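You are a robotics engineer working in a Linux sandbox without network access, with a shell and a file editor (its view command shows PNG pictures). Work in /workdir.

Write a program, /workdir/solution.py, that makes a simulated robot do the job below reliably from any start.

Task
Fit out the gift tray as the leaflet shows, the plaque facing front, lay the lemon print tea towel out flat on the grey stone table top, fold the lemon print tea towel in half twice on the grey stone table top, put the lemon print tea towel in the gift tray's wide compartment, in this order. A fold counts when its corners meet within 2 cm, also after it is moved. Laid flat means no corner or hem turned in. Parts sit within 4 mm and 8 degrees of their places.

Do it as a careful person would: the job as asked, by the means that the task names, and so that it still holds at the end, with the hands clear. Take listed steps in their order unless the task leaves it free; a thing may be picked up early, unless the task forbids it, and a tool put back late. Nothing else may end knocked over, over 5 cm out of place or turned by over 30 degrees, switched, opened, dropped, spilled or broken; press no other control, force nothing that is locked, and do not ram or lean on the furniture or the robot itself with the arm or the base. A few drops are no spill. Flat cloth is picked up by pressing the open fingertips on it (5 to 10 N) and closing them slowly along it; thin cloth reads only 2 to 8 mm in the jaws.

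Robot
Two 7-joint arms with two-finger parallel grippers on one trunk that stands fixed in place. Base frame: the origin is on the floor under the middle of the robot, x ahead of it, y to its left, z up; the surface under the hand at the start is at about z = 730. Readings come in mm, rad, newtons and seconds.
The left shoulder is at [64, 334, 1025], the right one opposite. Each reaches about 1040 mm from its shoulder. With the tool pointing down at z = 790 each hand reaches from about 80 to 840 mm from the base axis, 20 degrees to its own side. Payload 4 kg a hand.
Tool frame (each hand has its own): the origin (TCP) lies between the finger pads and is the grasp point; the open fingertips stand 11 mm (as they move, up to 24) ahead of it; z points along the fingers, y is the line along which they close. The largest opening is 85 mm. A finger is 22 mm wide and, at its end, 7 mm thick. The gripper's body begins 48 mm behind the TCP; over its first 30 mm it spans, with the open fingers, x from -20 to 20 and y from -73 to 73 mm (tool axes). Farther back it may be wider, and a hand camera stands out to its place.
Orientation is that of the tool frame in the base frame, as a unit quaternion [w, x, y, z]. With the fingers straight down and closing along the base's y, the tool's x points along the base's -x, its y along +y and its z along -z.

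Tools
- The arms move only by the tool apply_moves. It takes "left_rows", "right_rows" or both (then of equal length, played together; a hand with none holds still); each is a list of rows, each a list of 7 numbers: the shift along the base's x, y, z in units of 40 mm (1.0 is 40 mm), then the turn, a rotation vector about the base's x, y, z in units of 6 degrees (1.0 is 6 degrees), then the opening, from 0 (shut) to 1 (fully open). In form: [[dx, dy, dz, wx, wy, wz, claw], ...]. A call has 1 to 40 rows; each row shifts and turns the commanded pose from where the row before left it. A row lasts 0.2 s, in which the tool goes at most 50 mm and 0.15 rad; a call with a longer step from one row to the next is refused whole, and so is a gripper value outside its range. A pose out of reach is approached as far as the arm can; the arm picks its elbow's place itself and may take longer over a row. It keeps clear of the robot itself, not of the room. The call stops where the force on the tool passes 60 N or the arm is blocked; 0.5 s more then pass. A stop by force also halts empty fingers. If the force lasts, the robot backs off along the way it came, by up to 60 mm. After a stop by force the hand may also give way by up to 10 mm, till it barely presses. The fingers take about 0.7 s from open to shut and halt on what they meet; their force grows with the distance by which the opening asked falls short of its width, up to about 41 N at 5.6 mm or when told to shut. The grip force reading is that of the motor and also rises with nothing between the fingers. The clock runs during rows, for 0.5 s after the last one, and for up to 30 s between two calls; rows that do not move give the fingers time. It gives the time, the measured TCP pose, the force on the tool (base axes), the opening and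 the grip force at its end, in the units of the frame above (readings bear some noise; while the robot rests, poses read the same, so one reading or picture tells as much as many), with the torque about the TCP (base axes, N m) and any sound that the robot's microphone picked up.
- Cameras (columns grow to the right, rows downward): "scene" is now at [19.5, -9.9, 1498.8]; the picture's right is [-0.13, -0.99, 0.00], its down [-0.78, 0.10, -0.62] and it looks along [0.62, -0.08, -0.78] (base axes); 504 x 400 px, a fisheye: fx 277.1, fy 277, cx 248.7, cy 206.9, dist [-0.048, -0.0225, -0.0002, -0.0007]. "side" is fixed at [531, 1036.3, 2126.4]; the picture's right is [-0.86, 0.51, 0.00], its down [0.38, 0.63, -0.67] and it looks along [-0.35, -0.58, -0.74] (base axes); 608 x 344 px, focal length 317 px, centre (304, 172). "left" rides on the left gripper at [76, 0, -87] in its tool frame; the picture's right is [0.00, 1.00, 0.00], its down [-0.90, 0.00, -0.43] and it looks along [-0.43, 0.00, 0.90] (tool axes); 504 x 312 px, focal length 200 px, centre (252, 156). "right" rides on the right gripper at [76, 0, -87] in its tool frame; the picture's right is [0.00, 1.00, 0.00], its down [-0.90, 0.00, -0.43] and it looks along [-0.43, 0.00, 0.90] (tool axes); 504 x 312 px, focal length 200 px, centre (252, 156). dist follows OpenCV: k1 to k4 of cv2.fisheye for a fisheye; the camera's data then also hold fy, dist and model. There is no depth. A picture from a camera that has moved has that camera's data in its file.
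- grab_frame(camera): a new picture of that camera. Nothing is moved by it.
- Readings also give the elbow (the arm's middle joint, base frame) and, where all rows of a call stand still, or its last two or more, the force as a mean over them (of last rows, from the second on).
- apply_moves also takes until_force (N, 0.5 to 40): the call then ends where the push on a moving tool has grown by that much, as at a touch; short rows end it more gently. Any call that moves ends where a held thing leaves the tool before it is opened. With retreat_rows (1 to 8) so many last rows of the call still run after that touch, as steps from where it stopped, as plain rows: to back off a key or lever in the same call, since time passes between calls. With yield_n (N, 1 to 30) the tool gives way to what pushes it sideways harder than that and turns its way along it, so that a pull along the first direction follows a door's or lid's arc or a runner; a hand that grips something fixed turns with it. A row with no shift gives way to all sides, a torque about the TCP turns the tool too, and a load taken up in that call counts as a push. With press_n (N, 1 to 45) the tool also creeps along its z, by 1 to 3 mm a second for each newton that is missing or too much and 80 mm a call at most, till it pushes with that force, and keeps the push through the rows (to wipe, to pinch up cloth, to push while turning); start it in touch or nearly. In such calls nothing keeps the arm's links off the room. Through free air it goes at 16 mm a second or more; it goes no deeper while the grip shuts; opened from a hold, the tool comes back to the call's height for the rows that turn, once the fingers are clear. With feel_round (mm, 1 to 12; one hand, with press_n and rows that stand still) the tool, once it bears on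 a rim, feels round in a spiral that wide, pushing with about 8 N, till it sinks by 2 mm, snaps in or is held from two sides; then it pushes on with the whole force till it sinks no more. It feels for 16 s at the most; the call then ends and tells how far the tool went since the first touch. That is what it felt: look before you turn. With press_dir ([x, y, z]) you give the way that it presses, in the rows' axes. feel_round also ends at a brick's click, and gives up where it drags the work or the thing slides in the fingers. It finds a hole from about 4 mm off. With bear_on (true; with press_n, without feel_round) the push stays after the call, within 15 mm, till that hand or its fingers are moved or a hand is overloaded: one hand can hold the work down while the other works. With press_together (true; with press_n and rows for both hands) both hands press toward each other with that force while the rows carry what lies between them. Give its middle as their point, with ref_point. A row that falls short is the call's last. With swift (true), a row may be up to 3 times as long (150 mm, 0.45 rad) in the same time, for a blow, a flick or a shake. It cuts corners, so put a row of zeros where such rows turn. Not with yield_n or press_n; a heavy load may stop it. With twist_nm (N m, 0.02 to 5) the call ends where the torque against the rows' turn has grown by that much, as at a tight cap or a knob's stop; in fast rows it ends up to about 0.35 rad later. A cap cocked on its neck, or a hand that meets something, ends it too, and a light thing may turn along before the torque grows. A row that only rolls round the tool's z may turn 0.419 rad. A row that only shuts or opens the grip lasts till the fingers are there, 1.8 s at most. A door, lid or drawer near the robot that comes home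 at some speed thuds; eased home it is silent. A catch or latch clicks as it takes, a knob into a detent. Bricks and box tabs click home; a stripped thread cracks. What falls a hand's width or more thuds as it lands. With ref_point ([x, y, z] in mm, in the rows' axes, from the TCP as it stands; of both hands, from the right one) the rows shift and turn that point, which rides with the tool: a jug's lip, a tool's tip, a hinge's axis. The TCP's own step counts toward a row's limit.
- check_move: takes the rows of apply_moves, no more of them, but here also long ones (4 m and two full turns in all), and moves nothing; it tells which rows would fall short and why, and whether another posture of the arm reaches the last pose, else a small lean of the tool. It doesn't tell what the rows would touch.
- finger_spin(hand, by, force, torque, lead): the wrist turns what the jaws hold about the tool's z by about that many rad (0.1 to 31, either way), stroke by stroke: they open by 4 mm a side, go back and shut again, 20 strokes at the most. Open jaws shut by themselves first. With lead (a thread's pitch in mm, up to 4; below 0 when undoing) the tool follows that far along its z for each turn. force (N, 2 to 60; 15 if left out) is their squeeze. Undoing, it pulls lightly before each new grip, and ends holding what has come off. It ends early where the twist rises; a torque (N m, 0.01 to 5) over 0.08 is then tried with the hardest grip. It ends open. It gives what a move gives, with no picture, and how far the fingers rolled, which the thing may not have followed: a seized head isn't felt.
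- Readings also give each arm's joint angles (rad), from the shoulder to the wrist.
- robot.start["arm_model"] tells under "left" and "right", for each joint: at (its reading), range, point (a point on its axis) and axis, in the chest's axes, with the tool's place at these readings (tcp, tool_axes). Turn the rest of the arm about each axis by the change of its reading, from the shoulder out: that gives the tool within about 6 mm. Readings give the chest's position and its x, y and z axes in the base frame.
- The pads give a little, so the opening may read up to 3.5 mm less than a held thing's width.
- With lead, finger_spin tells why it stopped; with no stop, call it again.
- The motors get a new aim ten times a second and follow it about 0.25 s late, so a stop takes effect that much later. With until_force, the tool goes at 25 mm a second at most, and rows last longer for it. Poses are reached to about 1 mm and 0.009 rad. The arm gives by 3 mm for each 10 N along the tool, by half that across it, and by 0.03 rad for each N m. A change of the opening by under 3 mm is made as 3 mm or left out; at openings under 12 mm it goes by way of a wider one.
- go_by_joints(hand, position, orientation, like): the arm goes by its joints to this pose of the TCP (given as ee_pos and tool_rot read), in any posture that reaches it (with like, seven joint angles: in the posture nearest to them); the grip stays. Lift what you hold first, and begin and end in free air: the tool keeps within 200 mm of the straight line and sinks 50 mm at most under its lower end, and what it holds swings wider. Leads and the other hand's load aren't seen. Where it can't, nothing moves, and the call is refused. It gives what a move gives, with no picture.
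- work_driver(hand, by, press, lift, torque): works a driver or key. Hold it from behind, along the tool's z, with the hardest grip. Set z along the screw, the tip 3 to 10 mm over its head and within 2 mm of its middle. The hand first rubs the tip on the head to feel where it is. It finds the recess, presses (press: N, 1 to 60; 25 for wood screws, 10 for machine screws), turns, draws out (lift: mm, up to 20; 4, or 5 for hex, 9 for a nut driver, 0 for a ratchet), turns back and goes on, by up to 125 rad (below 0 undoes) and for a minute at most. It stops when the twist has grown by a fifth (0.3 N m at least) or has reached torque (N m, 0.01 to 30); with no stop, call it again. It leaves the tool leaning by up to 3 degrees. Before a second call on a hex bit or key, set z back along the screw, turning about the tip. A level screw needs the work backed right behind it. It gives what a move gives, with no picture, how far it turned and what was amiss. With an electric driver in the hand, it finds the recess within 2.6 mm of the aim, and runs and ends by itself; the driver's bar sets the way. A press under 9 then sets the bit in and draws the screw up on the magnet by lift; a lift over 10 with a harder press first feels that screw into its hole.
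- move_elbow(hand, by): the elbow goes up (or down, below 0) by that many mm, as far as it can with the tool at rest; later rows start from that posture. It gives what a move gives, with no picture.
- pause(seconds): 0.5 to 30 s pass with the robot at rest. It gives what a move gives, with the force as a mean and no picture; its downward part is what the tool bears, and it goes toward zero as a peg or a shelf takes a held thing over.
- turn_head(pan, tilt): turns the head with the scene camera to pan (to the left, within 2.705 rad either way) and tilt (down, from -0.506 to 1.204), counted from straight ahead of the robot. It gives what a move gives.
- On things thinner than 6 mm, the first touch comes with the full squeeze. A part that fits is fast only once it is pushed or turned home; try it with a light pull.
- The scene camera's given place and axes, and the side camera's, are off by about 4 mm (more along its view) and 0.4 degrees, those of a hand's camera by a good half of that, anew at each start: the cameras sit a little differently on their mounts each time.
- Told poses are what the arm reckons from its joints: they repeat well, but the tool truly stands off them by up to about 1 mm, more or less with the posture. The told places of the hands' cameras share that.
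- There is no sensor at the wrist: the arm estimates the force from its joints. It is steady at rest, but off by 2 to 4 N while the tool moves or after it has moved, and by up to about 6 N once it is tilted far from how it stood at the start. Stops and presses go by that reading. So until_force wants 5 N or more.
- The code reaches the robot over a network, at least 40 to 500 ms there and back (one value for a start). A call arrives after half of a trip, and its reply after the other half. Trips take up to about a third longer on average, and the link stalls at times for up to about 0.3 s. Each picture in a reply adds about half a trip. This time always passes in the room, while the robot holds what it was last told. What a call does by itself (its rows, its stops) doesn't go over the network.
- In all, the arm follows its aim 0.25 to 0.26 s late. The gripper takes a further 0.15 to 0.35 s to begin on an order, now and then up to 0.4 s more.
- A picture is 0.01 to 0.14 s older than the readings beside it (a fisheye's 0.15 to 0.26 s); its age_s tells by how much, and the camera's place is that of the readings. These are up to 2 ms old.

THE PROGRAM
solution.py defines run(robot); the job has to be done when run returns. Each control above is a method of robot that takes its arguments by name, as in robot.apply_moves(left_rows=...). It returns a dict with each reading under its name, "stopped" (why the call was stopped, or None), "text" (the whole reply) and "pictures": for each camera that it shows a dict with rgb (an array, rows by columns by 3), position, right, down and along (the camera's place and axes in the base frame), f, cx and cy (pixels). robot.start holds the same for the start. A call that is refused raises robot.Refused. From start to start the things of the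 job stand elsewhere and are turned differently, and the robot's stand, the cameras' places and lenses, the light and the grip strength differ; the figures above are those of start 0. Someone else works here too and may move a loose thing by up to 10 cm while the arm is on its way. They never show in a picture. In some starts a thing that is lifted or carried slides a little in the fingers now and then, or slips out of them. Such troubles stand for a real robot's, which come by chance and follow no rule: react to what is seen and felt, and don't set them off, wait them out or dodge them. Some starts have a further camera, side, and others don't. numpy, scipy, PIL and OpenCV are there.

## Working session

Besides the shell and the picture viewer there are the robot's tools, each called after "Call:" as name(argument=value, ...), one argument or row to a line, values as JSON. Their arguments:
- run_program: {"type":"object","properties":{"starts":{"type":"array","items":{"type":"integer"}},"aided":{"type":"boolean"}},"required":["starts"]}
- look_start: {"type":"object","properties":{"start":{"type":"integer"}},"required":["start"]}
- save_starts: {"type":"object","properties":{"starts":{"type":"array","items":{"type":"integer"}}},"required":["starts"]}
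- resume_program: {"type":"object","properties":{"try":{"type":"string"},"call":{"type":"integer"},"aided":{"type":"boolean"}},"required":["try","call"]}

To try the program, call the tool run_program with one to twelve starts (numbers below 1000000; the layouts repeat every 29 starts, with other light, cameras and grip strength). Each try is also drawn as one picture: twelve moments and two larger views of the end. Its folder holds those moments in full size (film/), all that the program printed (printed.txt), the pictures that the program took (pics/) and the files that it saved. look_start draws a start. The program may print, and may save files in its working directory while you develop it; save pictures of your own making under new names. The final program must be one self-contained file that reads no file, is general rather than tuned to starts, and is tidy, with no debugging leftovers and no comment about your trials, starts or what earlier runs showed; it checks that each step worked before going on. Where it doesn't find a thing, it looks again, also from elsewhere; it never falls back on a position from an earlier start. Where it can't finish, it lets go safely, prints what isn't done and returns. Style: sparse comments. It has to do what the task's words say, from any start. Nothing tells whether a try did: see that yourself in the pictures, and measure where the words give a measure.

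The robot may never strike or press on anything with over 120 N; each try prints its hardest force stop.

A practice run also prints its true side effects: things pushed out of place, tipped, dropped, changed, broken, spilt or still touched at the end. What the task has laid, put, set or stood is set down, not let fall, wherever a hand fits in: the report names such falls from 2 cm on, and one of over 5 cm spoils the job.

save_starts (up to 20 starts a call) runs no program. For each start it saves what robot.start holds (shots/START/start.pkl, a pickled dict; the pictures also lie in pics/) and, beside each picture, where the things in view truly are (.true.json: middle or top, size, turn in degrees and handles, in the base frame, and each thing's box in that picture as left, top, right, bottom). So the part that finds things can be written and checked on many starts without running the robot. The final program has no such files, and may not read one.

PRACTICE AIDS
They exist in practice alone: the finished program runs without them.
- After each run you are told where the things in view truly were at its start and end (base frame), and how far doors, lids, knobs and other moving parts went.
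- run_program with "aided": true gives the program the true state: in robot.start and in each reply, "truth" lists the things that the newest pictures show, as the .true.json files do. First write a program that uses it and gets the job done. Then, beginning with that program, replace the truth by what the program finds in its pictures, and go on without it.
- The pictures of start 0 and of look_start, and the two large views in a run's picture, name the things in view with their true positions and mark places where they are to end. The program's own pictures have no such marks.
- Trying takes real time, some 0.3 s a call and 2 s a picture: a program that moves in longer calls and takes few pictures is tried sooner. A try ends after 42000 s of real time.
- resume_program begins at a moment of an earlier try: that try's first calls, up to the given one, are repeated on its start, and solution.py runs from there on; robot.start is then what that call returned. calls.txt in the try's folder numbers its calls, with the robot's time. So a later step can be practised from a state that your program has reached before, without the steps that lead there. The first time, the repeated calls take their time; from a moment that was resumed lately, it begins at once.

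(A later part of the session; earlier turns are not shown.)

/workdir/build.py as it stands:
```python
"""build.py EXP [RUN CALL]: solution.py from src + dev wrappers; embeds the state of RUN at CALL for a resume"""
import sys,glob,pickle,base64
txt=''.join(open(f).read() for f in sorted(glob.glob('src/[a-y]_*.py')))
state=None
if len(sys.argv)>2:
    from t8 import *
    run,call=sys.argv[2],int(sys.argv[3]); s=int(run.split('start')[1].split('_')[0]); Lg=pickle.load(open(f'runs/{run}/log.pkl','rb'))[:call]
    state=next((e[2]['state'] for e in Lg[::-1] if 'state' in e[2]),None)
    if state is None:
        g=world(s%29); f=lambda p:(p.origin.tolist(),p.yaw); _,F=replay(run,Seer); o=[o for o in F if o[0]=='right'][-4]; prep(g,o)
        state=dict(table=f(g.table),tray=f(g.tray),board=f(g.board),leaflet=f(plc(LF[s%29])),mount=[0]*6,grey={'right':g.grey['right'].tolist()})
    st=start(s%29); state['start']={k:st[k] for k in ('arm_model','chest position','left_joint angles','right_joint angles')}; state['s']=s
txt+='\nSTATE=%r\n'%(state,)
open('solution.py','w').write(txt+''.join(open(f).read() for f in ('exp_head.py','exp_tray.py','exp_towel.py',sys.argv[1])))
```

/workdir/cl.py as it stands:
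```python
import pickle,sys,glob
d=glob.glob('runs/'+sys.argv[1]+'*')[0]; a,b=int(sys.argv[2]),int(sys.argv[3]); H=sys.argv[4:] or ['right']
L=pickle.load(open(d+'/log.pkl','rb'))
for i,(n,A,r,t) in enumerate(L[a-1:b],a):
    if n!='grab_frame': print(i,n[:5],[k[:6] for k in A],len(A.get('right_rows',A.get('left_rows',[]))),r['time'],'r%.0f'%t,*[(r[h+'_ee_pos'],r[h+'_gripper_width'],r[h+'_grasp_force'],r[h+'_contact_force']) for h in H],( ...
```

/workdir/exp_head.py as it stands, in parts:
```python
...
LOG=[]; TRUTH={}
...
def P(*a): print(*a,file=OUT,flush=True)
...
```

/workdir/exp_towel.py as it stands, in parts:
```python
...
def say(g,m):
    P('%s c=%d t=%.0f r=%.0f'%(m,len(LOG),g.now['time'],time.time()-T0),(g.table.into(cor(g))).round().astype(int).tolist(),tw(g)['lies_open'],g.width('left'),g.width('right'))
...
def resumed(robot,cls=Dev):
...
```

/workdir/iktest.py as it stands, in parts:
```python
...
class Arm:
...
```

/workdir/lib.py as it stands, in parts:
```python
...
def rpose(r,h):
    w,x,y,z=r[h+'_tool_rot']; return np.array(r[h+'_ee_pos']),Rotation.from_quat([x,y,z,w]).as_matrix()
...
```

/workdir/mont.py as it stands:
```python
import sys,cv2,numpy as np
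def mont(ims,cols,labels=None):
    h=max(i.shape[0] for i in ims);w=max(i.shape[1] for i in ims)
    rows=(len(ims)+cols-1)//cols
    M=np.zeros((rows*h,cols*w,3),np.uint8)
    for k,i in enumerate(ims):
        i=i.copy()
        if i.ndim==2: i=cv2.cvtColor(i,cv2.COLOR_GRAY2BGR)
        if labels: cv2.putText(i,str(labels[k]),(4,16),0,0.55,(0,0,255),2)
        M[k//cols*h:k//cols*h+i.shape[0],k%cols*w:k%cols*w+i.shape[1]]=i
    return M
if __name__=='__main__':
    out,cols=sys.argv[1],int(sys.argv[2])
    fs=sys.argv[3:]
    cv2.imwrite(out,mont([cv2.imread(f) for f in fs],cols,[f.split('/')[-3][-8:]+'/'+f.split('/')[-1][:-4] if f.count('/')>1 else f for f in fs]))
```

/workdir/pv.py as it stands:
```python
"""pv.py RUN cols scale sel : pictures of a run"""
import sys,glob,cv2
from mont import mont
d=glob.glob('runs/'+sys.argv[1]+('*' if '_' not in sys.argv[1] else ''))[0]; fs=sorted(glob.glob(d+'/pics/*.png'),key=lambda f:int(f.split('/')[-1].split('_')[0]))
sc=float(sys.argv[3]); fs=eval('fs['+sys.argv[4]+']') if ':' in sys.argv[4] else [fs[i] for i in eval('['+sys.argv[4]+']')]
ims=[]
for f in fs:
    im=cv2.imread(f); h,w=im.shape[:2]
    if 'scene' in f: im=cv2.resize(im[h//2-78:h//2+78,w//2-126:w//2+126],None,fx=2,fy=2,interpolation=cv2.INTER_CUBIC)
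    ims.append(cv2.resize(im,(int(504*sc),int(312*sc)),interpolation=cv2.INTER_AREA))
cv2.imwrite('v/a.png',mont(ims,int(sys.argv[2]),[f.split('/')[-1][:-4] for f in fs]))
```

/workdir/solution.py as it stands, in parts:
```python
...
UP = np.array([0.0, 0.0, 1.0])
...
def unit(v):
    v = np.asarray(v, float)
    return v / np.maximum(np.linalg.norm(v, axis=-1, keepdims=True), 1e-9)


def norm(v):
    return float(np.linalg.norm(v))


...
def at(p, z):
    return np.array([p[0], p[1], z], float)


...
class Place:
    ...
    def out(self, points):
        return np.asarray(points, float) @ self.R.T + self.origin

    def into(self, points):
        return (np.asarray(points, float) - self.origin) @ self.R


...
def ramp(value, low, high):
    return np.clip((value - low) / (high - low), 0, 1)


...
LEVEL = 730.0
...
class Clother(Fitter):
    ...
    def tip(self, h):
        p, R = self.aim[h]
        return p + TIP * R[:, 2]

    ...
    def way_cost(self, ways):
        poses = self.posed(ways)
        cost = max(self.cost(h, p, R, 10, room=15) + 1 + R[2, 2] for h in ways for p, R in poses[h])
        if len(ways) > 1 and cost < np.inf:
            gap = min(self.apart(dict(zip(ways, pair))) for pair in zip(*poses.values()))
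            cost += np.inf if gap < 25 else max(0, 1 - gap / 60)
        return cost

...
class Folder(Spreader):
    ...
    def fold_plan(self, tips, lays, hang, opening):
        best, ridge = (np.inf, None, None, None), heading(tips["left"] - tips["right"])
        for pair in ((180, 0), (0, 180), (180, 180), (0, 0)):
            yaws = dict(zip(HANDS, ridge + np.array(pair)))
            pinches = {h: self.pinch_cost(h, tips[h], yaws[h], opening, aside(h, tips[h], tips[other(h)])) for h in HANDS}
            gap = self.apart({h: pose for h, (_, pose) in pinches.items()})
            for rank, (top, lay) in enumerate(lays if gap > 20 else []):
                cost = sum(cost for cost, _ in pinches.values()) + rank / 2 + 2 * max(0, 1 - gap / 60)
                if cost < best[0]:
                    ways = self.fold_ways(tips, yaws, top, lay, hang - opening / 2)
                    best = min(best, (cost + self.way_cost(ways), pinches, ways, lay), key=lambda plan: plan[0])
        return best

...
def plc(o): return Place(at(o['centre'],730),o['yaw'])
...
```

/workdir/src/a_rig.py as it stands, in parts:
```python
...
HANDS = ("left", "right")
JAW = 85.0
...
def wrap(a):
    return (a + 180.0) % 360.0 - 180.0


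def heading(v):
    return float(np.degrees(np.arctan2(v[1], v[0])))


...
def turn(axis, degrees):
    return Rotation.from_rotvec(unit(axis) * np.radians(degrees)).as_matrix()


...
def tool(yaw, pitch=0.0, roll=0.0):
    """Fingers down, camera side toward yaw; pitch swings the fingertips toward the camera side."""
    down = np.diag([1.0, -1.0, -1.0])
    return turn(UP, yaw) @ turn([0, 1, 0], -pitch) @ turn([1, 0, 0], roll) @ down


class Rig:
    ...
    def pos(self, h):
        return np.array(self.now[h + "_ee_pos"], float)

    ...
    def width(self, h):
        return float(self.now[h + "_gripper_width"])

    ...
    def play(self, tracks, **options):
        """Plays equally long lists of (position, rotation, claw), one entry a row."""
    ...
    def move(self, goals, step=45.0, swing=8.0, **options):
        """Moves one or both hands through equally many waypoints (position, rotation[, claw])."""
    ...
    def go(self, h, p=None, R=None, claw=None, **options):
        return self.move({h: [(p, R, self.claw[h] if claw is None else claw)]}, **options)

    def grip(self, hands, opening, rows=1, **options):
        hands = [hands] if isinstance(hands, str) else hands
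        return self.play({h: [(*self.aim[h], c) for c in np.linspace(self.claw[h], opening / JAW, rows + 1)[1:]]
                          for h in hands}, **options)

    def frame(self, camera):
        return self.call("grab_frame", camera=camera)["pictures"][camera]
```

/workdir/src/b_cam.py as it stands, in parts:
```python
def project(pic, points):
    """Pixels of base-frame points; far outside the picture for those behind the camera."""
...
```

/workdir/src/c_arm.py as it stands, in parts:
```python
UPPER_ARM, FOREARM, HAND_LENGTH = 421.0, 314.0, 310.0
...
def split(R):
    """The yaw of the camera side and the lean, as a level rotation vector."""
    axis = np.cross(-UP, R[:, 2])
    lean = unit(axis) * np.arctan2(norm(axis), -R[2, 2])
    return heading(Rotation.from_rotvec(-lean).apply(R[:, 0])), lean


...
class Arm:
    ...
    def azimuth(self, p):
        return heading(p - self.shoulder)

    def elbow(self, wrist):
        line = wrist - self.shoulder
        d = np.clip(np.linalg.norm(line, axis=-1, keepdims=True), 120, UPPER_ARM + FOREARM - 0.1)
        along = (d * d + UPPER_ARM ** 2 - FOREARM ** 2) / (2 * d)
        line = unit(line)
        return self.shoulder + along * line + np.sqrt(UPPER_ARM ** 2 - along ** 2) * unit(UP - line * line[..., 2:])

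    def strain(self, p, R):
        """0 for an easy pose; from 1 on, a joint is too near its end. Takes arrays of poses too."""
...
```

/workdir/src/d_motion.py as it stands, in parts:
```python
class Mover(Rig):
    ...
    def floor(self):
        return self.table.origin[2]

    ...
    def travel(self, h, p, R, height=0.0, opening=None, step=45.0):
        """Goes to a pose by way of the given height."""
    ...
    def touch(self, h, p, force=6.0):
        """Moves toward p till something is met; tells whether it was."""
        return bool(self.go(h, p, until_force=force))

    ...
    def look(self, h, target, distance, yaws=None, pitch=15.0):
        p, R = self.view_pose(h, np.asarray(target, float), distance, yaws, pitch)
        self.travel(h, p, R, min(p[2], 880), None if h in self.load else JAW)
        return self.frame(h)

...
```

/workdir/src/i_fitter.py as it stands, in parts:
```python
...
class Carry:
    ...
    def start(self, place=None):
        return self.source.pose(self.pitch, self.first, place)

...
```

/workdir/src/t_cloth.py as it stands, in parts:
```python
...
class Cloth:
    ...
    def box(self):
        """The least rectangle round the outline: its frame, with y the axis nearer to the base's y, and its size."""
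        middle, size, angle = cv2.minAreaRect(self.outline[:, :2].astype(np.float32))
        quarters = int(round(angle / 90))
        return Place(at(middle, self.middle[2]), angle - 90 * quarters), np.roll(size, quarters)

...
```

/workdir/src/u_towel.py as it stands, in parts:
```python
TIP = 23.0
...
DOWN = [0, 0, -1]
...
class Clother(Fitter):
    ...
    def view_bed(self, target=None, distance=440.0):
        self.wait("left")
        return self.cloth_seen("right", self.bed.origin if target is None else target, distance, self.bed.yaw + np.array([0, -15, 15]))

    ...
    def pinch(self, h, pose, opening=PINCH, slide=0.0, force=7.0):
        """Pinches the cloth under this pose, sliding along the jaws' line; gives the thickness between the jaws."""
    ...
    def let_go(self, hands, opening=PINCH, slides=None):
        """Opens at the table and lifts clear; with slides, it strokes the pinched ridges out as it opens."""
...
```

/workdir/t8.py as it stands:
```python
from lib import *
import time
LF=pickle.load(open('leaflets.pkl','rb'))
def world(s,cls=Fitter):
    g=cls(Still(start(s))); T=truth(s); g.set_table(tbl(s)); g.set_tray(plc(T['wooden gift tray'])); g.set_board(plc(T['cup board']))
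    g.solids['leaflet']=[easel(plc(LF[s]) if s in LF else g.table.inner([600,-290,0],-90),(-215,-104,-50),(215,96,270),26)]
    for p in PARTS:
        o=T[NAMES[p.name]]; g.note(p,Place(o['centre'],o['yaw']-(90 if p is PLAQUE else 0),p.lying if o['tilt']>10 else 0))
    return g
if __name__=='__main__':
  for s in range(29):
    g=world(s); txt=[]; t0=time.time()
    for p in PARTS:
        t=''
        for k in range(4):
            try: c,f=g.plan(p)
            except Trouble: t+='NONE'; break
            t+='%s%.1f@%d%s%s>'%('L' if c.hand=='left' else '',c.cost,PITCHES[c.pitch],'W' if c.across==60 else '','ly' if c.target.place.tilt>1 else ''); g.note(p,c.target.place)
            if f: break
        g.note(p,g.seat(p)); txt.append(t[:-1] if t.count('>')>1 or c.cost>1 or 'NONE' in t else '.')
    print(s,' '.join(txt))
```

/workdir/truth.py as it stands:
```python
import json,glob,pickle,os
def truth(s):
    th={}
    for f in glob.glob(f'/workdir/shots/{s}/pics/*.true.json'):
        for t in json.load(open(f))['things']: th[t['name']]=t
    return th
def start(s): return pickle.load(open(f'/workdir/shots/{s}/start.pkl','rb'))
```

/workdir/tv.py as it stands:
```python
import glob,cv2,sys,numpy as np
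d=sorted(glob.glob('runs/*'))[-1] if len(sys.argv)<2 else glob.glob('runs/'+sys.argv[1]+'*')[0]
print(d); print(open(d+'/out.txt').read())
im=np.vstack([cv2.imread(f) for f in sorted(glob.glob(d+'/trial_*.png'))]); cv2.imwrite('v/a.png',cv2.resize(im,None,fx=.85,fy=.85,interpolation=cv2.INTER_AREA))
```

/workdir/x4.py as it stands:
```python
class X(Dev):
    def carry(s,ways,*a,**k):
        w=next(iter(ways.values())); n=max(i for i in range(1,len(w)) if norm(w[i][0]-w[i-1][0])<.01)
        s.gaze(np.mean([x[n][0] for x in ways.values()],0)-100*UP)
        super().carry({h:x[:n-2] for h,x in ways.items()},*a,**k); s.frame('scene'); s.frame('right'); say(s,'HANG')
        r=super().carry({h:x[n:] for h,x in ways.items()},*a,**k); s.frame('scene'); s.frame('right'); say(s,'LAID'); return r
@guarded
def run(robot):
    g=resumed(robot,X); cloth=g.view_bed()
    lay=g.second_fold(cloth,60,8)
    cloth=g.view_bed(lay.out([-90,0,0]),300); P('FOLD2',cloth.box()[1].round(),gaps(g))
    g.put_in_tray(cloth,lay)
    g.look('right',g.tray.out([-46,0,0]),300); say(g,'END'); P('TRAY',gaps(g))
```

Call:
resume_program(
  try="012_start10",
  call=133,
  aided=true,
)

```text
start 10: the program ran to its end; ended at 490 s after 17 calls; force stops 0; side effects: gt towel is still touched; picture: runs/019_start10/film.png
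truly, at the start (base frame, mm): wooden gift tray middle [459.0, -477.0, 748.0], turned 179.0 degrees; tray divider middle [400.0, 211.0, 761.0], turned -83.0 degrees; blue gift cup middle [390.0, 269.0, 764.0], turned -74.0 degrees; yellow gift cup middle [362.0, 402.0, 749.0], turned 7.0 degrees; green gift cup middle [303.0, 304.0, 764.0], turned -88.0 degrees; citrus candle middle [429.0, 359.0, 764.0], turned 63.0 degrees; gift plaque middle [510.0, 314.0, 768.0], turned -83.0 degrees; lemon print tea towel middle [386.0, 33.0, 749.0], its own corners [[471.0, 43.0, 731.0], [355.0, 152.0, 731.0], [351.0, -97.0, 731.0], [495.0, 32.0, 732.0]], 29% lying open; grey stone table top top [596.0, -42.0, 730.0], turned 92.0 degrees; gift tray's wide compartment top [505.0, -478.0, 736.0], turned 179.0 degrees; cup board middle [392.0, 270.0, 740.0], turned -83.0 degrees; gift tray leaflet middle [878.0, -308.0, 863.0], turned -91.0 degrees
truly, at the end (base frame, mm): wooden gift tray middle [459.0, -477.0, 748.0], turned 179.0 degrees; tray divider middle [400.0, 211.0, 761.0], turned -83.0 degrees; blue gift cup middle [390.0, 269.0, 764.0], turned -74.0 degrees; yellow gift cup middle [362.0, 402.0, 749.0], turned 7.0 degrees; green gift cup middle [303.0, 304.0, 764.0], turned -88.0 degrees; citrus candle middle [429.0, 359.0, 764.0], turned 63.0 degrees; gift plaque middle [510.0, 314.0, 768.0], turned -83.0 degrees; lemon print tea towel middle [597.0, 4.0, 876.0], its own corners [[624.0, -64.0, 769.0], [647.0, -44.0, 770.0], [657.0, -60.0, 782.0], [621.0, -70.0, 780.0]], 6% lying open; grey stone table top top [596.0, -42.0, 730.0], turned 92.0 degrees; gift tray's wide compartment top [505.0, -478.0, 736.0], turned 179.0 degrees; cup board middle [392.0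, 270.0, 740.0], turned -83.0 degrees; gift tray leaflet middle [878.0, -308.0, 863.0], turned -91.0 degrees
```

```bash
cd /workdir && cat runs/019*/out.txt; python3 pv.py 019 3 0.9 -12:
```

```text
S1r a=0.51 n=2 c=6 t=442 r=17 [[175, -253, 1], [382, 145, 2], [391, 135, 2], [179, -252, 2]] 0.51 85.0 85.3
   pinch right 5.0 lean 3 z 735 c=9
   pinch left 4.3 lean 14 z 735 c=13
  ! 16 ['left hand out of reach, approached as far as the arm can: row 21 (row 21: joint 7 at its end (1 is at the shoulder); short by 14.0']
   carry failed the arms do not get through with the towel: out of reach
   carried [4.0, 4.3] span 120 
ms()},*a,**k); s.frame('scene'); s.frame('right'); say(s,'HANG')
    ~~~~~~~~~~~~~^^^^^^^^^^^^^^^^^^^^^^^^^^^^^^^^^^^^^^^^^^^^
  File "solution.py", line 2122, in carry
    try: r=super().carry(ways,*a,**k); return r
           ~~~~~~~~~~~~~^^^^^^^^^^^^^
  File "solution.py", line 1710, in carry
    raise Trouble("the arms do not get through with the towel: " + stopped)
<run_path>.Trouble: the arms do not get through with the towel: out of reach
```

View /workdir/v/a.png

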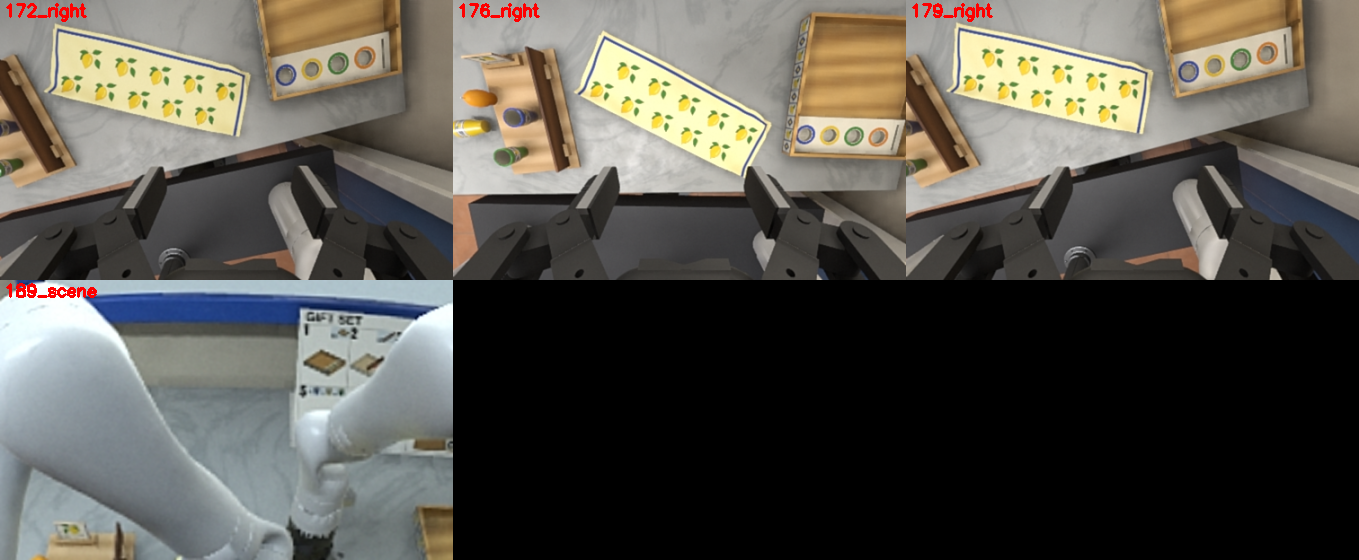

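```bash
cd /workdir && cat > jt.py <<'EOF'
from lib import *
import sys
d=sys.argv[1]; L=pickle.load(open('runs/'+d+'/log.pkl','rb'))
st=start(int(d.split('start')[1])%29); arm={h:Arm(h,st) for h in HANDS}
for i in eval(sys.argv[2]):
    r=L[i-1][2]
    for h in sys.argv[3:]:
        p,R=rpose(r,h); print(i,h[0],p.round(),'yaw %.0f az %.0f'%(split(R)[0],arm[h].azimuth(p)),np.degrees(split(R)[1][:2]).round(),'s %.2f'%arm[h].strain(p,R),np.round(r[h+'_joint angles'],2),(r[h+'_elbow']-arm[h].elbow(p-HAND_LENGTH*R[:,2])).round())
EOF
python3 jt.py 019_start10 10,13,16 left; python3 jt.py 012_start10 'range(139,146)' left; cat iktest.py | head -60; python3 - <<'EOF'
import pickle,numpy as np
L=pickle.load(open('/workdir/runs/019_start10/log.pkl','rb'))
print(np.round(L[15][1]['left_rows'],2)[::2])
print(L[15][2]['time']-L[14][2]['time'])
EOF
```

```text
10 l [356. -46. 783.] yaw 154 az -52 [ -6. -12.] s 0.00 [ 0.67  0.72 -0.45  1.95  0.98  0.51  1.74] [ 77.  48. -14.]
13 l [358. -46. 758.] yaw 154 az -52 [ -6. -13.] s 0.00 [ 0.84  0.73 -0.2   1.97  0.85  0.33  1.84] [37. 25. -4.]
16 l [564.  71. 998.] yaw 110 az -27 [-19.  -7.] s 0.00 [-0.15  1.42 -2.22  1.41  1.55  1.88  3.06] [ 221.  142. -305.]
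139 l [353. -43. 757.] yaw -26 az -52 [ -8. -15.] s 0.00 [ 1.09  0.71  0.13  2.04  0.4   0.16 -0.93] [-15. -10.  -1.]
140 l [353. -43. 757.] yaw -26 az -52 [ -8. -15.] s 0.00 [ 1.09  0.71  0.13  2.04  0.4   0.16 -0.93] [-15. -10.  -1.]
141 l [639. 119. 998.] yaw -88 az -20 [-16.  -1.] s 0.00 [ 0.02  0.76 -0.44  0.99  0.03  1.34  1.19] [ 17.  58. -10.]
from lib import *
class Arm:
    def __init__(s,model,chest):
        s.q0=np.array(model['at']);s.pt=np.array(model['point'])+chest;s.ax=np.array(model['axis']);s.ax/=np.linalg.norm(s.ax,axis=1)[:,None]
        s.tcp=np.array(model['tcp'])+chest;s.R0=np.array(model['tool_axes']).T;s.rng=np.array(model['range'])
    def fk(s,q):
        R=np.eye(3);t=np.zeros(3);P=[];A=[]
        for i in range(7):
            P.append(R@s.pt[i]+t);A.append(R@s.ax[i])
            Ri=cv2.Rodrigues(s.ax[i]*(q[i]-s.q0[i]))[0]
            t=R@(s.pt[i]-Ri@s.pt[i])+t;R=R@Ri
        return R@s.tcp+t,R@s.R0,np.array(P),np.array(A)
    def step(s,q,p,R):
        for _ in range(3):
            x,Rx,P,A=s.fk(q)
            J=np.vstack([np.cross(A,x-P).T/1000,A.T]);e=np.r_[(p-x)/1000,rotvec(R@Rx.T)]
            q=q+J.T@np.linalg.solve(J@J.T+1e-5*np.eye(6),e)
        return q
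def swivel(P):
    a=unit(P[5]-P[1]);u=unit(UP-a*a[2]);e=P[3]-P[1]
    return np.degrees(np.arctan2(e@np.cross(a,u),e@u))
if __name__=='__main__':
  for s in (1,8,0):
    d=f'runs/006_start{s}';L=pickle.load(open(d+'/log.pkl','rb'));st=start(s)
    arm=Arm(st['arm_model']['right'],np.array(st['chest position']));q=np.array(st['right_joint angles'])
    print('start',s,q,round(swivel(arm.fk(q)[2])))
    for name,a,r,_ in L:
        if 'right_rows' not in a: continue
        p,R,_,_=arm.fk(q);qq=q.copy()
        for row in a['right_rows']:
            for k in range(2):
                p=p+np.array(row[:3])*20;R=Rotation.from_rotvec(np.radians(row[3:6])*3).as_matrix()@R;qq=arm.step(qq,p,R)
        q=np.array(r['right_joint angles']);x,_,P,_=arm.fk(q)
        if len(a['right_rows'])>3 or s==1: print(len(a['right_rows']),q.round(2),'sw %.0f pred %.0f'%(swivel(P),swivel(arm.fk(qq)[2])),'err %.1f'%norm(x-r['right_ee_pos']),P[3].round(),P[5].round())
[[ 0.03  0.03  0.5  -0.05 -0.12 -0.05  0.  ]
 [ 0.03  0.03  0.5  -0.05 -0.12 -0.05  0.  ]
 [ 0.03  0.03  0.5  -0.05 -0.12 -0.05  0.  ]
 [ 0.18  0.16  0.53 -0.47 -0.54 -0.31  0.  ]
 [ 0.18  0.16  0.53 -0.47 -0.54 -0.31  0.  ]
 [ 0.34  0.23  0.29 -0.16 -0.6  -0.46  0.  ]
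 [ 0.34  0.23  0.29 -0.16 -0.6  -0.46  0.  ]
 [ 0.41  0.17  0.04  0.79  0.75 -0.51  0.  ]
 [ 0.41  0.17  0.04  0.79  0.75 -0.51  0.  ]
 [ 0.51  0.25  0.   -0.    0.   -0.69  0.  ]
 [ 0.39  0.17  0.   -0.   -0.   -0.52  0.  ]
 [ 0.39  0.17  0.    0.   -0.   -0.52  0.  ]
 [ 0.39  0.16  0.    0.    0.   -0.52  0.  ]
 [ 0.08  0.03  0.    0.    0.   -0.1   0.  ]
 [ 0.    0.    0.    0.    0.    0.    0.  ]
 [ 0.    0.    0.    0.    0.    0.    0.  ]]Traceback (most recent call last):
  File "/workdir/jt.py", line 8, in <module>
    p,R=rpose(r,h); print(i,h[0],p.round(),'yaw %.0f az %.0f'%(split(R)[0],arm[h].azimuth(p)),np.degrees(split(R)[1][:2]).round(),'s %.2f'%arm[h].strain(p,R),np.round(r[h+'_joint angles'],2),(r[h+'_elbow']-arm[h].elbow(p-HAND_LENGTH*R[:,2])).round())
        ~~~~~^^^^^
  File "/workdir/lib.py", line 19, in rpose
    w,x,y,z=r[h+'_tool_rot']; return np.array(r[h+'_ee_pos']),Rotation.from_quat([x,y,z,w]).as_matrix()
            ~^^^^^^^^^^^^^^^
KeyError: 'left_tool_rot'
Traceback (most recent call last):
  File "<stdin>", line 4, in <module>
KeyError: 'time'
```

```bash
cd /workdir && python3 - <<'EOF'
from t8 import *
for s in range(29):
    g=world(s,Folder); l=plc(LF[s]) if s in LF else None
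    c=np.array([g.table.into(g.tray.out([a,b,0])) for a in(-150,150) for b in (-138,138)])
    e=np.array([g.table.into(l.out([a,-104,0])) for a in (-215,215)]).round().astype(int)[:,:2].tolist() if l else None
    print(s,'tab',g.table.origin[:2].round().astype(int).tolist(),round(g.table.yaw),'v(y=0)',int(g.table.into([480,0,730])[1]),'u(480)',int(g.table.into([480,0,730])[0]),'trayv',int(c[:,1].max()),'leaf',e)
EOF
cat >> x4.py <<'EOF'
def aside(h, tip, neighbour):
    line = at(neighbour - tip, 0)
    lean = np.interp(tip[2] - LEVEL, (20, 150), (20, 16) if h == "left" else (6, 16))
    return np.cross(unit(line), UP) * np.radians(lean * ramp(-norm(line), -230, -120))
EOF
python3 build.py x4.py 012_start10 133; sed -i 's/for pair in ((180, 0), (0, 180), (180, 180), (0, 0)):/for pair in ((180, 180),):/; s/lays if gap > 20 else/lays if gap > 10 else/; s/np.inf if gap < 25 else/np.inf if gap < 10 else/' solution.py
```

```text
0 tab [235, -369] 1 v(y=0) 364 u(480) 251 trayv -257 leaf [[447, -137], [595, -541]]
1 tab [238, -89] 3 v(y=0) 76 u(480) 246 trayv -238 leaf [[445, -77], [498, -504]]
2 tab [185, -358] -4 v(y=0) 377 u(480) 269 trayv -190 leaf None
3 tab [238, -209] 5 v(y=0) 186 u(480) 259 trayv -252 leaf [[443, -152], [525, -574]]
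4 tab [221, -422] 4 v(y=0) 402 u(480) 287 trayv -244 leaf [[411, -88], [522, -503]]
5 tab [211, -310] 2 v(y=0) 300 u(480) 279 trayv -209 leaf None
6 tab [231, -108] 1 v(y=0) 103 u(480) 250 trayv -216 leaf [[485, -54], [515, -483]]
7 tab [199, -276] -5 v(y=0) 299 u(480) 256 trayv -291 leaf [[579, -120], [489, -540]]
8 tab [263, -77] 2 v(y=0) 69 u(480) 219 trayv -263 leaf [[482, -118], [557, -542]]
9 tab [192, -65] 0 v(y=0) 65 u(480) 288 trayv -245 leaf None
10 tab [196, -56] 2 v(y=0) 46 u(480) 285 trayv -284 leaf [[580, -56], [557, -485]]
11 tab [184, -463] -5 v(y=0) 487 u(480) 254 trayv -241 leaf [[535, -20], [505, -449]]
12 tab [233, -335] 4 v(y=0) 316 u(480) 269 trayv -216 leaf [[457, -59], [464, -489]]
13 tab [234, -57] 5 v(y=0) 35 u(480) 250 trayv -227 leaf [[543, -133], [505, -561]]
14 tab [203, -227] 0 v(y=0) 227 u(480) 277 trayv -240 leaf [[496, -74], [556, -499]]
15 tab [207, -319] -5 v(y=0) 341 u(480) 244 trayv -225 leaf [[467, -89], [489, -518]]
16 tab [208, -237] 0 v(y=0) 237 u(480) 272 trayv -258 leaf [[497, -46], [549, -473]]
17 tab [188, -267] -2 v(y=0) 277 u(480) 282 trayv -260 leaf [[479, -29], [434, -457]]
18 tab [225, -141] 4 v(y=0) 122 u(480) 264 trayv -247 leaf [[520, -54], [452, -479]]
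19 tab [243, -402] 6 v(y=0) 374 u(480) 277 trayv -218 leaf [[478, -142], [463, -571]]
20 tab [197, -298] -2 v(y=0) 307 u(480) 272 trayv -248 leaf None
21 tab [210, -47] -2 v(y=0) 56 u(480) 267 trayv -245 leaf [[499, -75], [514, -504]]
22 tab [195, -390] -5 v(y=0) 413 u(480) 250 trayv -259 leaf [[529, -118], [521, -547]]
23 tab [242, -80] 5 v(y=0) 58 u(480) 244 trayv -264 leaf None
24 tab [220, -406] 4 v(y=0) 386 u(480) 287 trayv -243 leaf [[492, -6], [462, -435]]
25 tab [247, -384] 7 v(y=0) 352 u(480) 278 trayv -232 leaf None
26 tab [180, -428] -3 v(y=0) 443 u(480) 277 trayv -232 leaf [[524, -71], [471, -498]]
27 tab [230, -108] 2 v(y=0) 99 u(480) 253 trayv -271 leaf [[576, -37], [479, -456]]
28 tab [208, -34] -2 v(y=0) 43 u(480) 270 trayv -208 leaf None
```

Call:
resume_program(
  try="012_start10",
  call=133,
  aided=true,
)

```text
start 10: the program ran to its end; ended at 562 s after 49 calls; force stops 0; side effects: none; picture: runs/020_start10/film.png
truly, at the start (base frame, mm): wooden gift tray middle [459.0, -477.0, 748.0], turned 179.0 degrees; tray divider middle [400.0, 211.0, 761.0], turned -83.0 degrees; blue gift cup middle [390.0, 269.0, 764.0], turned -74.0 degrees; yellow gift cup middle [362.0, 402.0, 749.0], turned 7.0 degrees; green gift cup middle [303.0, 304.0, 764.0], turned -88.0 degrees; citrus candle middle [429.0, 359.0, 764.0], turned 63.0 degrees; gift plaque middle [510.0, 314.0, 768.0], turned -83.0 degrees; lemon print tea towel middle [386.0, 33.0, 749.0], its own corners [[471.0, 43.0, 731.0], [355.0, 152.0, 731.0], [351.0, -97.0, 731.0], [495.0, 32.0, 732.0]], 29% lying open; grey stone table top top [596.0, -42.0, 730.0], turned 92.0 degrees; gift tray's wide compartment top [505.0, -478.0, 736.0], turned 179.0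 degrees; cup board middle [392.0, 270.0, 740.0], turned -83.0 degrees; gift tray leaflet middle [878.0, -308.0, 863.0], turned -91.0 degrees
truly, at the end (base frame, mm): wooden gift tray middle [457.0, -486.0, 748.0], turned 178.0 degrees; tray divider middle [400.0, 211.0, 761.0], turned -83.0 degrees; blue gift cup middle [390.0, 269.0, 764.0], turned -74.0 degrees; yellow gift cup middle [362.0, 402.0, 749.0], turned 7.0 degrees; green gift cup middle [303.0, 304.0, 764.0], turned -88.0 degrees; citrus candle middle [429.0, 359.0, 764.0], turned 63.0 degrees; gift plaque middle [510.0, 314.0, 768.0], turned -83.0 degrees; lemon print tea towel middle [524.0, -493.0, 747.0], its own corners [[550.0, -395.0, 739.0], [554.0, -384.0, 737.0], [566.0, -417.0, 737.0], [505.0, -398.0, 737.0]], 20% lying open; grey stone table top top [596.0, -42.0, 730.0], turned 92.0 degrees; gift tray's wide compartment top [503.0, -487.0, 736.0], turned 178.0 degrees; cup board middle [392.0, 270.0, 740.0], turned -83.0 degrees; gift tray leaflet middle [878.0, -308.0, 863.0], turned -91.0 degrees
```

```bash
cd /workdir && cat runs/020*/out.txt; python3 pv.py 020 3 0.9 -12:
```

```text
S1r a=0.51 n=2 c=6 t=442 r=14 [[175, -253, 1], [382, 145, 2], [391, 135, 2], [179, -252, 2]] 0.51 85.0 85.3
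   pinch right 6.1 lean 6 z 735 c=9
   pinch left 5.0 lean 20 z 736 c=12
   carried [5.0, 2.9] span 121 
HANG c=17 t=483 r=244 [[430, 78, 19], [478, 78, 22], [483, 11, 47], [451, 26, 48]] 0.08 5.0 2.9
   carried [4.3, 2.9] span 121 
LAID c=20 t=490 r=306 [[327, 80, 1], [345, 69, 9], [328, 18, 1], [300, 19, 1]] 0.27 4.3 2.9
S2r a=0.29 n=1 c=27 t=508 r=376 [[333, 84, 1], [352, 74, 9], [334, 21, 1], [307, 22, 1]] 0.28 85.3 85.3
FOLD2 [262. 186.] [23, 27, 56, 63, 67, 69]
   pinch right 3.2 lean 0 z 735 c=30
   carried [3.2]  
HANG c=35 t=531 r=567 [[325, -311, 58], [347, -311, 61], [332, -317, 89], [308, -331, 76]] 0.08 85.3 3.2
   carried [3.2]  
LAID c=38 t=538 r=675 [[343, -341, 9], [347, -331, 7], [358, -364, 7], [298, -344, 7]] 0.19 85.3 3.2
END c=48 t=561 r=777 [[342, -351, 9], [346, -340, 7], [357, -374, 7], [297, -353, 7]] 0.2 85.3 85.3
TRAY [12, 27, 35, 45, 51, 64]
```

View /workdir/v/a.png

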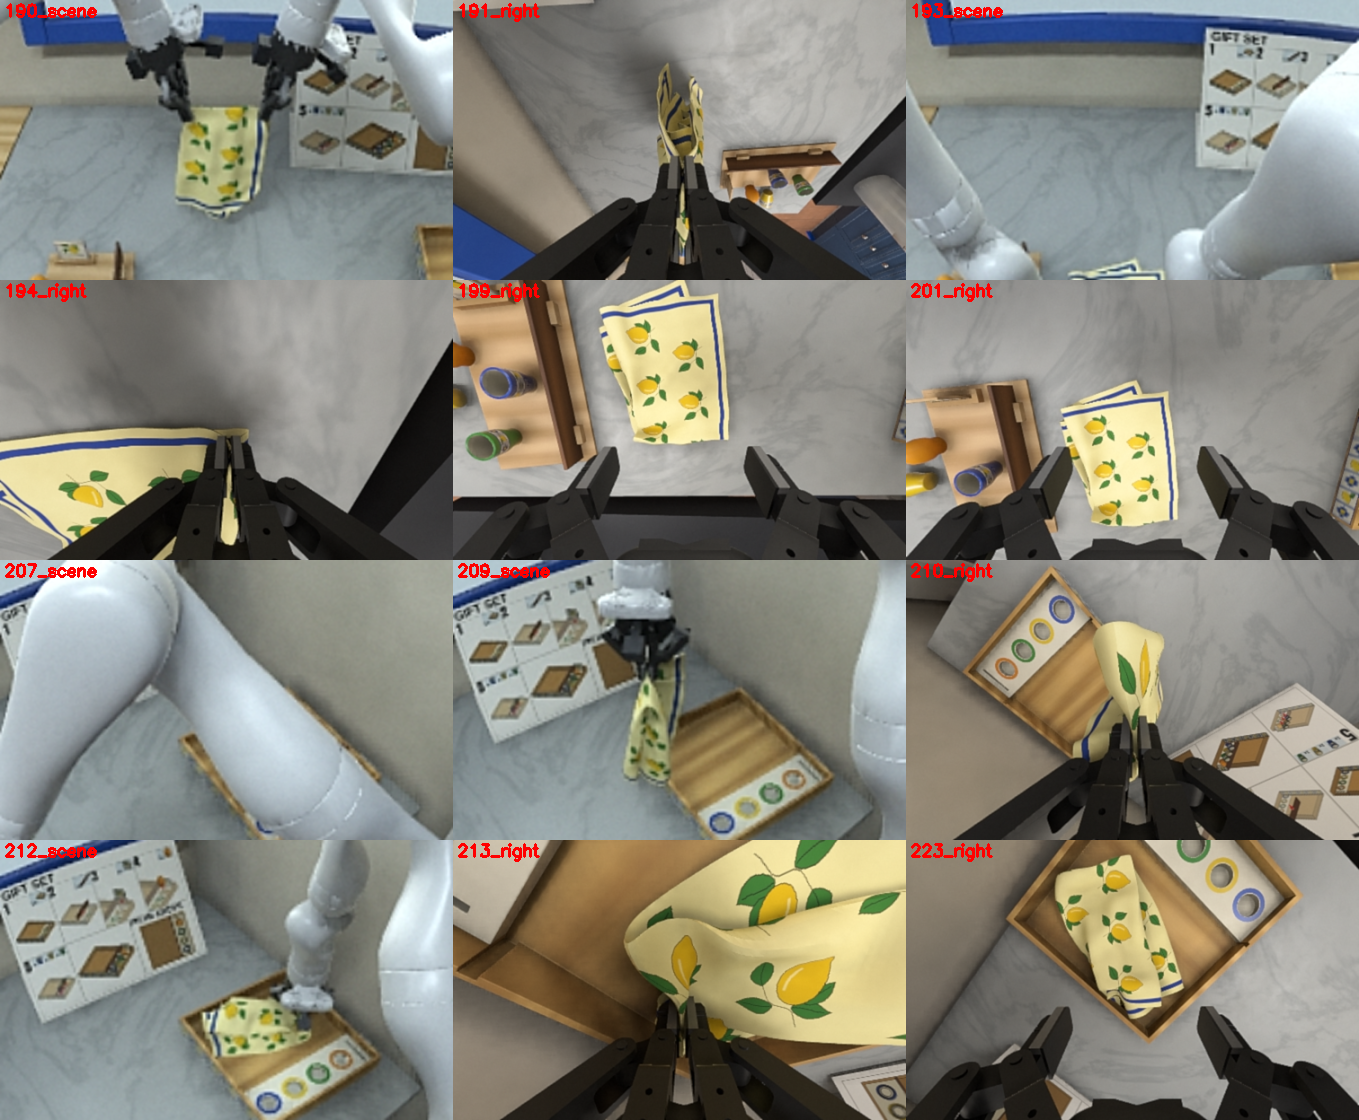

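```bash
cd /workdir && python3 cl.py 020 9 20 left right | cut -c1-170; cat > x3.py <<'EOF'
def W(g,h): return g.width(h),g.now[h+'_grasp_force']
def shots(g,h,p,out,edge,lift=60):
    ims=[g.frame('right')['rgb']]
    def side(z):
        pic=g.frame('left'); u,v=project(pic,at(edge-25*out,z)).astype(int); return cv2.resize(cv2.getRectSubPix(pic['rgb'],(110,104),(int(u),int(v))),None,fx=3,fy=3,interpolation=cv2.INTER_CUBIC)
    ims.append(side(745))
    g.move({h:[(p+lift*UP-15*out,None)]},step=14); P('  lifted',W(g,h)); ims+=[side(770),g.frame('right')['rgb']]
    cv2.imwrite('trial_%02d.png'%len(LOG),np.hstack(ims)[...,::-1]); g.go(h,p+2*UP,step=16)
def edge_pinch(g,h,edge,out,opening,roll,force,outside):
    az=g.arm[h].azimuth(edge); yaw=min(heading(out)+np.array([90,-90]),key=lambda y:abs(wrap(y-az+30))); R=turn(np.cross(UP,out),roll)@tool(yaw)
    p=at(edge+(outside-opening/2)*out,730)-TIP*R[:,2]
    g.travel(h,p+28*UP,R,g.floor()+130,opening); g.touch(h,p-14*UP); p=at(p,g.aim[h][0][2]); n=int(opening/3.6)
    rows=[(p-min(1.1*t,1)*opening/2*out,R,(1-t)*opening/JAW) for t in np.linspace(0,1,n+1)]
    g.play({h:rows[:1]*2+rows+rows[-1:]*2},press_n=force,press_dir=DOWN); P('edge',opening,roll,force,outside,W(g,h),g.pos(h)[2])
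    shots(g,h,g.aim[h][0],out,edge); g.let_go([h],opening,{h:opening/2*np.sign(R[:,1]@out)})
@guarded
def run(robot):
    g=resumed(robot); cloth=g.view_bed(); frame,size=cloth.box(); out=frame.R[:,0]; along=frame.R[:,1]; h='right'
    line=cloth.outline-frame.origin
    E=lambda d,o:frame.origin+d*along+(line@o)[abs(line@along-d)<12].max()*o
    g.look('left',E(-60,-out)+20*UP,300,[heading(-along)+d for d in (0,-15,15)],62)
    edge_pinch(g,h,E(-60,-out),-out,62,2.5,7,6)
    edge=E(60,out); R=tool(heading(out)); g.look('left',edge+20*UP,300,[heading(-along)-d for d in (25,15,0)],62)
    g.pinch(h,(at(edge-21*out,730)-TIP*R[:,2],R),60,0,8); P('along',W(g,h)); p=g.aim[h][0]
    g.go(h,p+2*UP); P('up',W(g,h))
    for o in (3.3,0,7,0): g.grip(h,o); P('grip',o,W(g,h))
    shots(g,h,p,out,edge); say(g,'end')
EOF
python3 build.py x3.py 012_start10 133
```

```text
9 apply ['right_', 'press_', 'press_'] 17 458.6 r46 ([489.4, 264.7, 1053.0], 85.0, 0.0, [0.5, -1.0, 0.2]) ([474.8, -101.3, 757.9], 6.1, 3.5, [2.4, 0.4, 6.5]) 
10 apply ['left_r'] 14 462.3 r17 ([354.5, -45.0, 783.0], 60.1, 0.1, [1.0, 2.1, 0.7]) ([474.7, -101.2, 757.9], 6.1, 2.6, [1.9, 0.0, 6.8]) 
11 apply ['left_r', 'until_'] 1 464.8 r10 ([355.5, -44.9, 753.6], 60.1, 0.0, [-0.7, 0.8, 1.7]) ([474.7, -101.2, 758.2], 2.9, 14.8, [1.0, 0.4, 1.5]) in row 1 (left hand): 
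12 apply ['left_r', 'press_', 'press_'] 17 474.3 r58 ([355.2, -44.5, 757.7], 5.0, 3.3, [1.2, -0.7, 7.7]) ([474.6, -101.3, 758.2], 2.5, 20.5, [0.7, 0.8, 2.1]) 
13 turn_ ['pan', 'tilt'] 0 475.9 r11 ([355.4, -44.6, 757.7], 5.0, 3.7, [1.1, 0.1, 9.6]) ([474.6, -101.3, 758.2], 2.5, 21.2, [0.8, 0.9, 1.9]) 
15 apply ['left_r', 'right_'] 30 483.4 r62 ([655.5, 107.8, 998.2], 5.0, 3.4, [0.3, 1.7, 1.5]) ([660.5, -26.7, 1002.4], 2.9, 21.0, [0.4, 0.4, -0.7]) 
18 apply ['left_r', 'right_'] 22 490.5 r49 ([318.2, 94.5, 758.4], 4.3, 20.9, [1.9, 0.0, 13.1]) ([320.6, -34.5, 758.9], 2.9, 20.6, [0.5, -0.5, 1.3]) 
```

Call:
resume_program(
  try="012_start10",
  call=133,
  aided=true,
)

```text
start 10: the program ran to its end; ended at 510 s after 38 calls; force stops 0; side effects: gt towel is still touched; picture: runs/021_start10/film.png
truly, at the start (base frame, mm): wooden gift tray middle [459.0, -477.0, 748.0], turned 179.0 degrees; tray divider middle [400.0, 211.0, 761.0], turned -83.0 degrees; blue gift cup middle [390.0, 269.0, 764.0], turned -74.0 degrees; yellow gift cup middle [362.0, 402.0, 749.0], turned 7.0 degrees; green gift cup middle [303.0, 304.0, 764.0], turned -88.0 degrees; citrus candle middle [429.0, 359.0, 764.0], turned 63.0 degrees; gift plaque middle [510.0, 314.0, 768.0], turned -83.0 degrees; lemon print tea towel middle [386.0, 33.0, 749.0], its own corners [[471.0, 43.0, 731.0], [355.0, 152.0, 731.0], [351.0, -97.0, 731.0], [495.0, 32.0, 732.0]], 29% lying open; grey stone table top top [596.0, -42.0, 730.0], turned 92.0 degrees; gift tray's wide compartment top [505.0, -478.0, 736.0], turned 179.0 degrees; cup board middle [392.0, 270.0, 740.0], turned -83.0 degrees; gift tray leaflet middle [878.0, -308.0, 863.0], turned -91.0 degrees
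truly, at the end (base frame, mm): wooden gift tray middle [459.0, -477.0, 748.0], turned 179.0 degrees; tray divider middle [400.0, 211.0, 761.0], turned -83.0 degrees; blue gift cup middle [390.0, 269.0, 764.0], turned -74.0 degrees; yellow gift cup middle [362.0, 402.0, 749.0], turned 7.0 degrees; green gift cup middle [303.0, 304.0, 764.0], turned -88.0 degrees; citrus candle middle [429.0, 359.0, 764.0], turned 63.0 degrees; gift plaque middle [510.0, 314.0, 768.0], turned -83.0 degrees; lemon print tea towel middle [411.0, -80.0, 736.0], its own corners [[379.0, -291.0, 731.0], [550.0, 23.0, 731.0], [561.0, -7.0, 732.0], [393.0, -278.0, 732.0]], 42% lying open; grey stone table top top [596.0, -42.0, 730.0], turned 92.0 degrees; gift tray's wide compartment top [505.0, -478.0, 736.0], turned 179.0 degrees; cup board middle [392.0, 270.0, 740.0], turned -83.0 degrees; post board middle [531.0, 297.0, 464.0], turned -88.0 degrees
```

```bash
cd /workdir && python3 tv.py
```

```text
runs/021_start10
S1r a=0.51 n=2 c=6 t=442 r=21 [[175, -253, 1], [382, 145, 2], [391, 135, 2], [179, -252, 2]] 0.51 85.0 85.3
edge 62 2.5 7 6 (4.0, 3.9) 756.5
  lifted (2.9, 20.5)
   pinch right 2.9 lean 0 z 734 c=26
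along (2.9, 20.5)
up (2.9, 21.0)
grip 3.3 (5.0, 0.0)
grip 0 (2.9, 20.6)
grip 7 (6.5, 0.5)
grip 0 (3.2, 20.4)
  lifted (3.2, 20.9)
end c=37 t=510 r=443 [[174, -241, 1], [356, 67, 1], [366, 36, 2], [189, -229, 2]] 0.42 85.0 2.9
```

View /workdir/v/a.png

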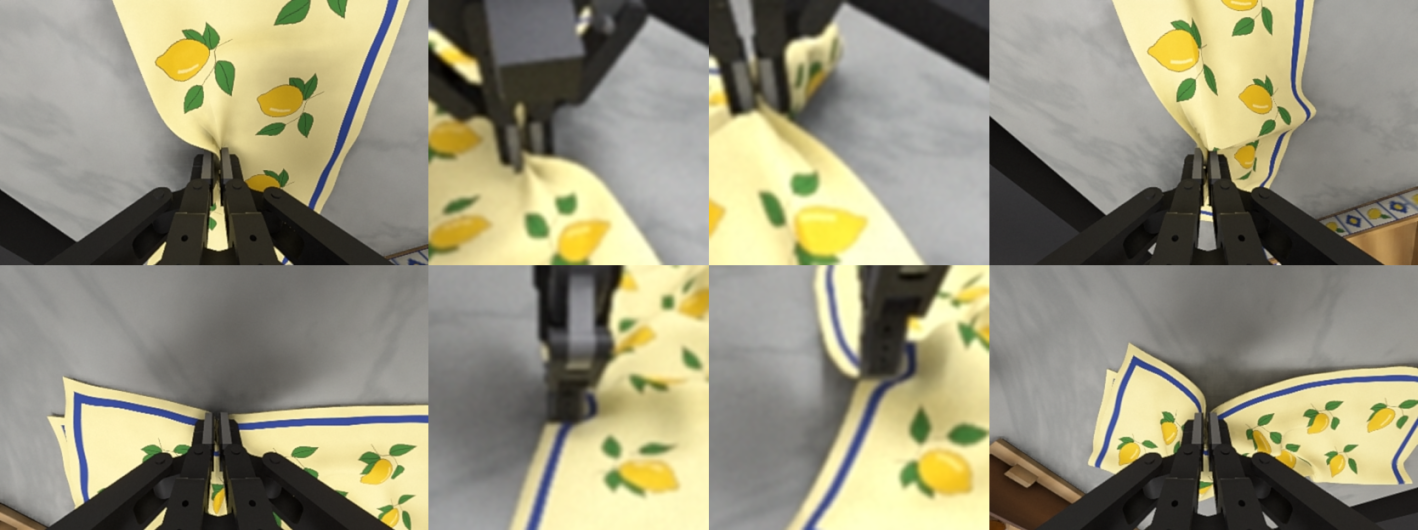

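```bash
cd /workdir && ls runs/021_start10/pics/*.png | tr '\n' ' ' | sed 's/runs.021_start10.pics.//g'; python3 -c "
import glob,cv2
from mont import mont
fs=sorted(glob.glob('runs/021_start10/pics/*_left.png'))[-2:]+['runs/020_start10/pics/191_right.png']+sorted(glob.glob('runs/017_start10/pics/*_right.png'))[-3:-2]
ims=[cv2.imread(f) for f in fs]
ims=[cv2.resize(im[20:230,110:400] if k<2 else im[60:200,155:348],(696,504),interpolation=cv2.INTER_CUBIC) for k,im in enumerate(ims)]
cv2.imwrite('v/a.png',mont(ims,2,[f[-14:] for f in fs]))"
```

```text
172_right.png 176_right.png 179_right.png 182_left.png 187_right.png 188_left.png 190_left.png 191_right.png 197_left.png 207_right.png 208_left.png 211_left.png 212_right.png 
```

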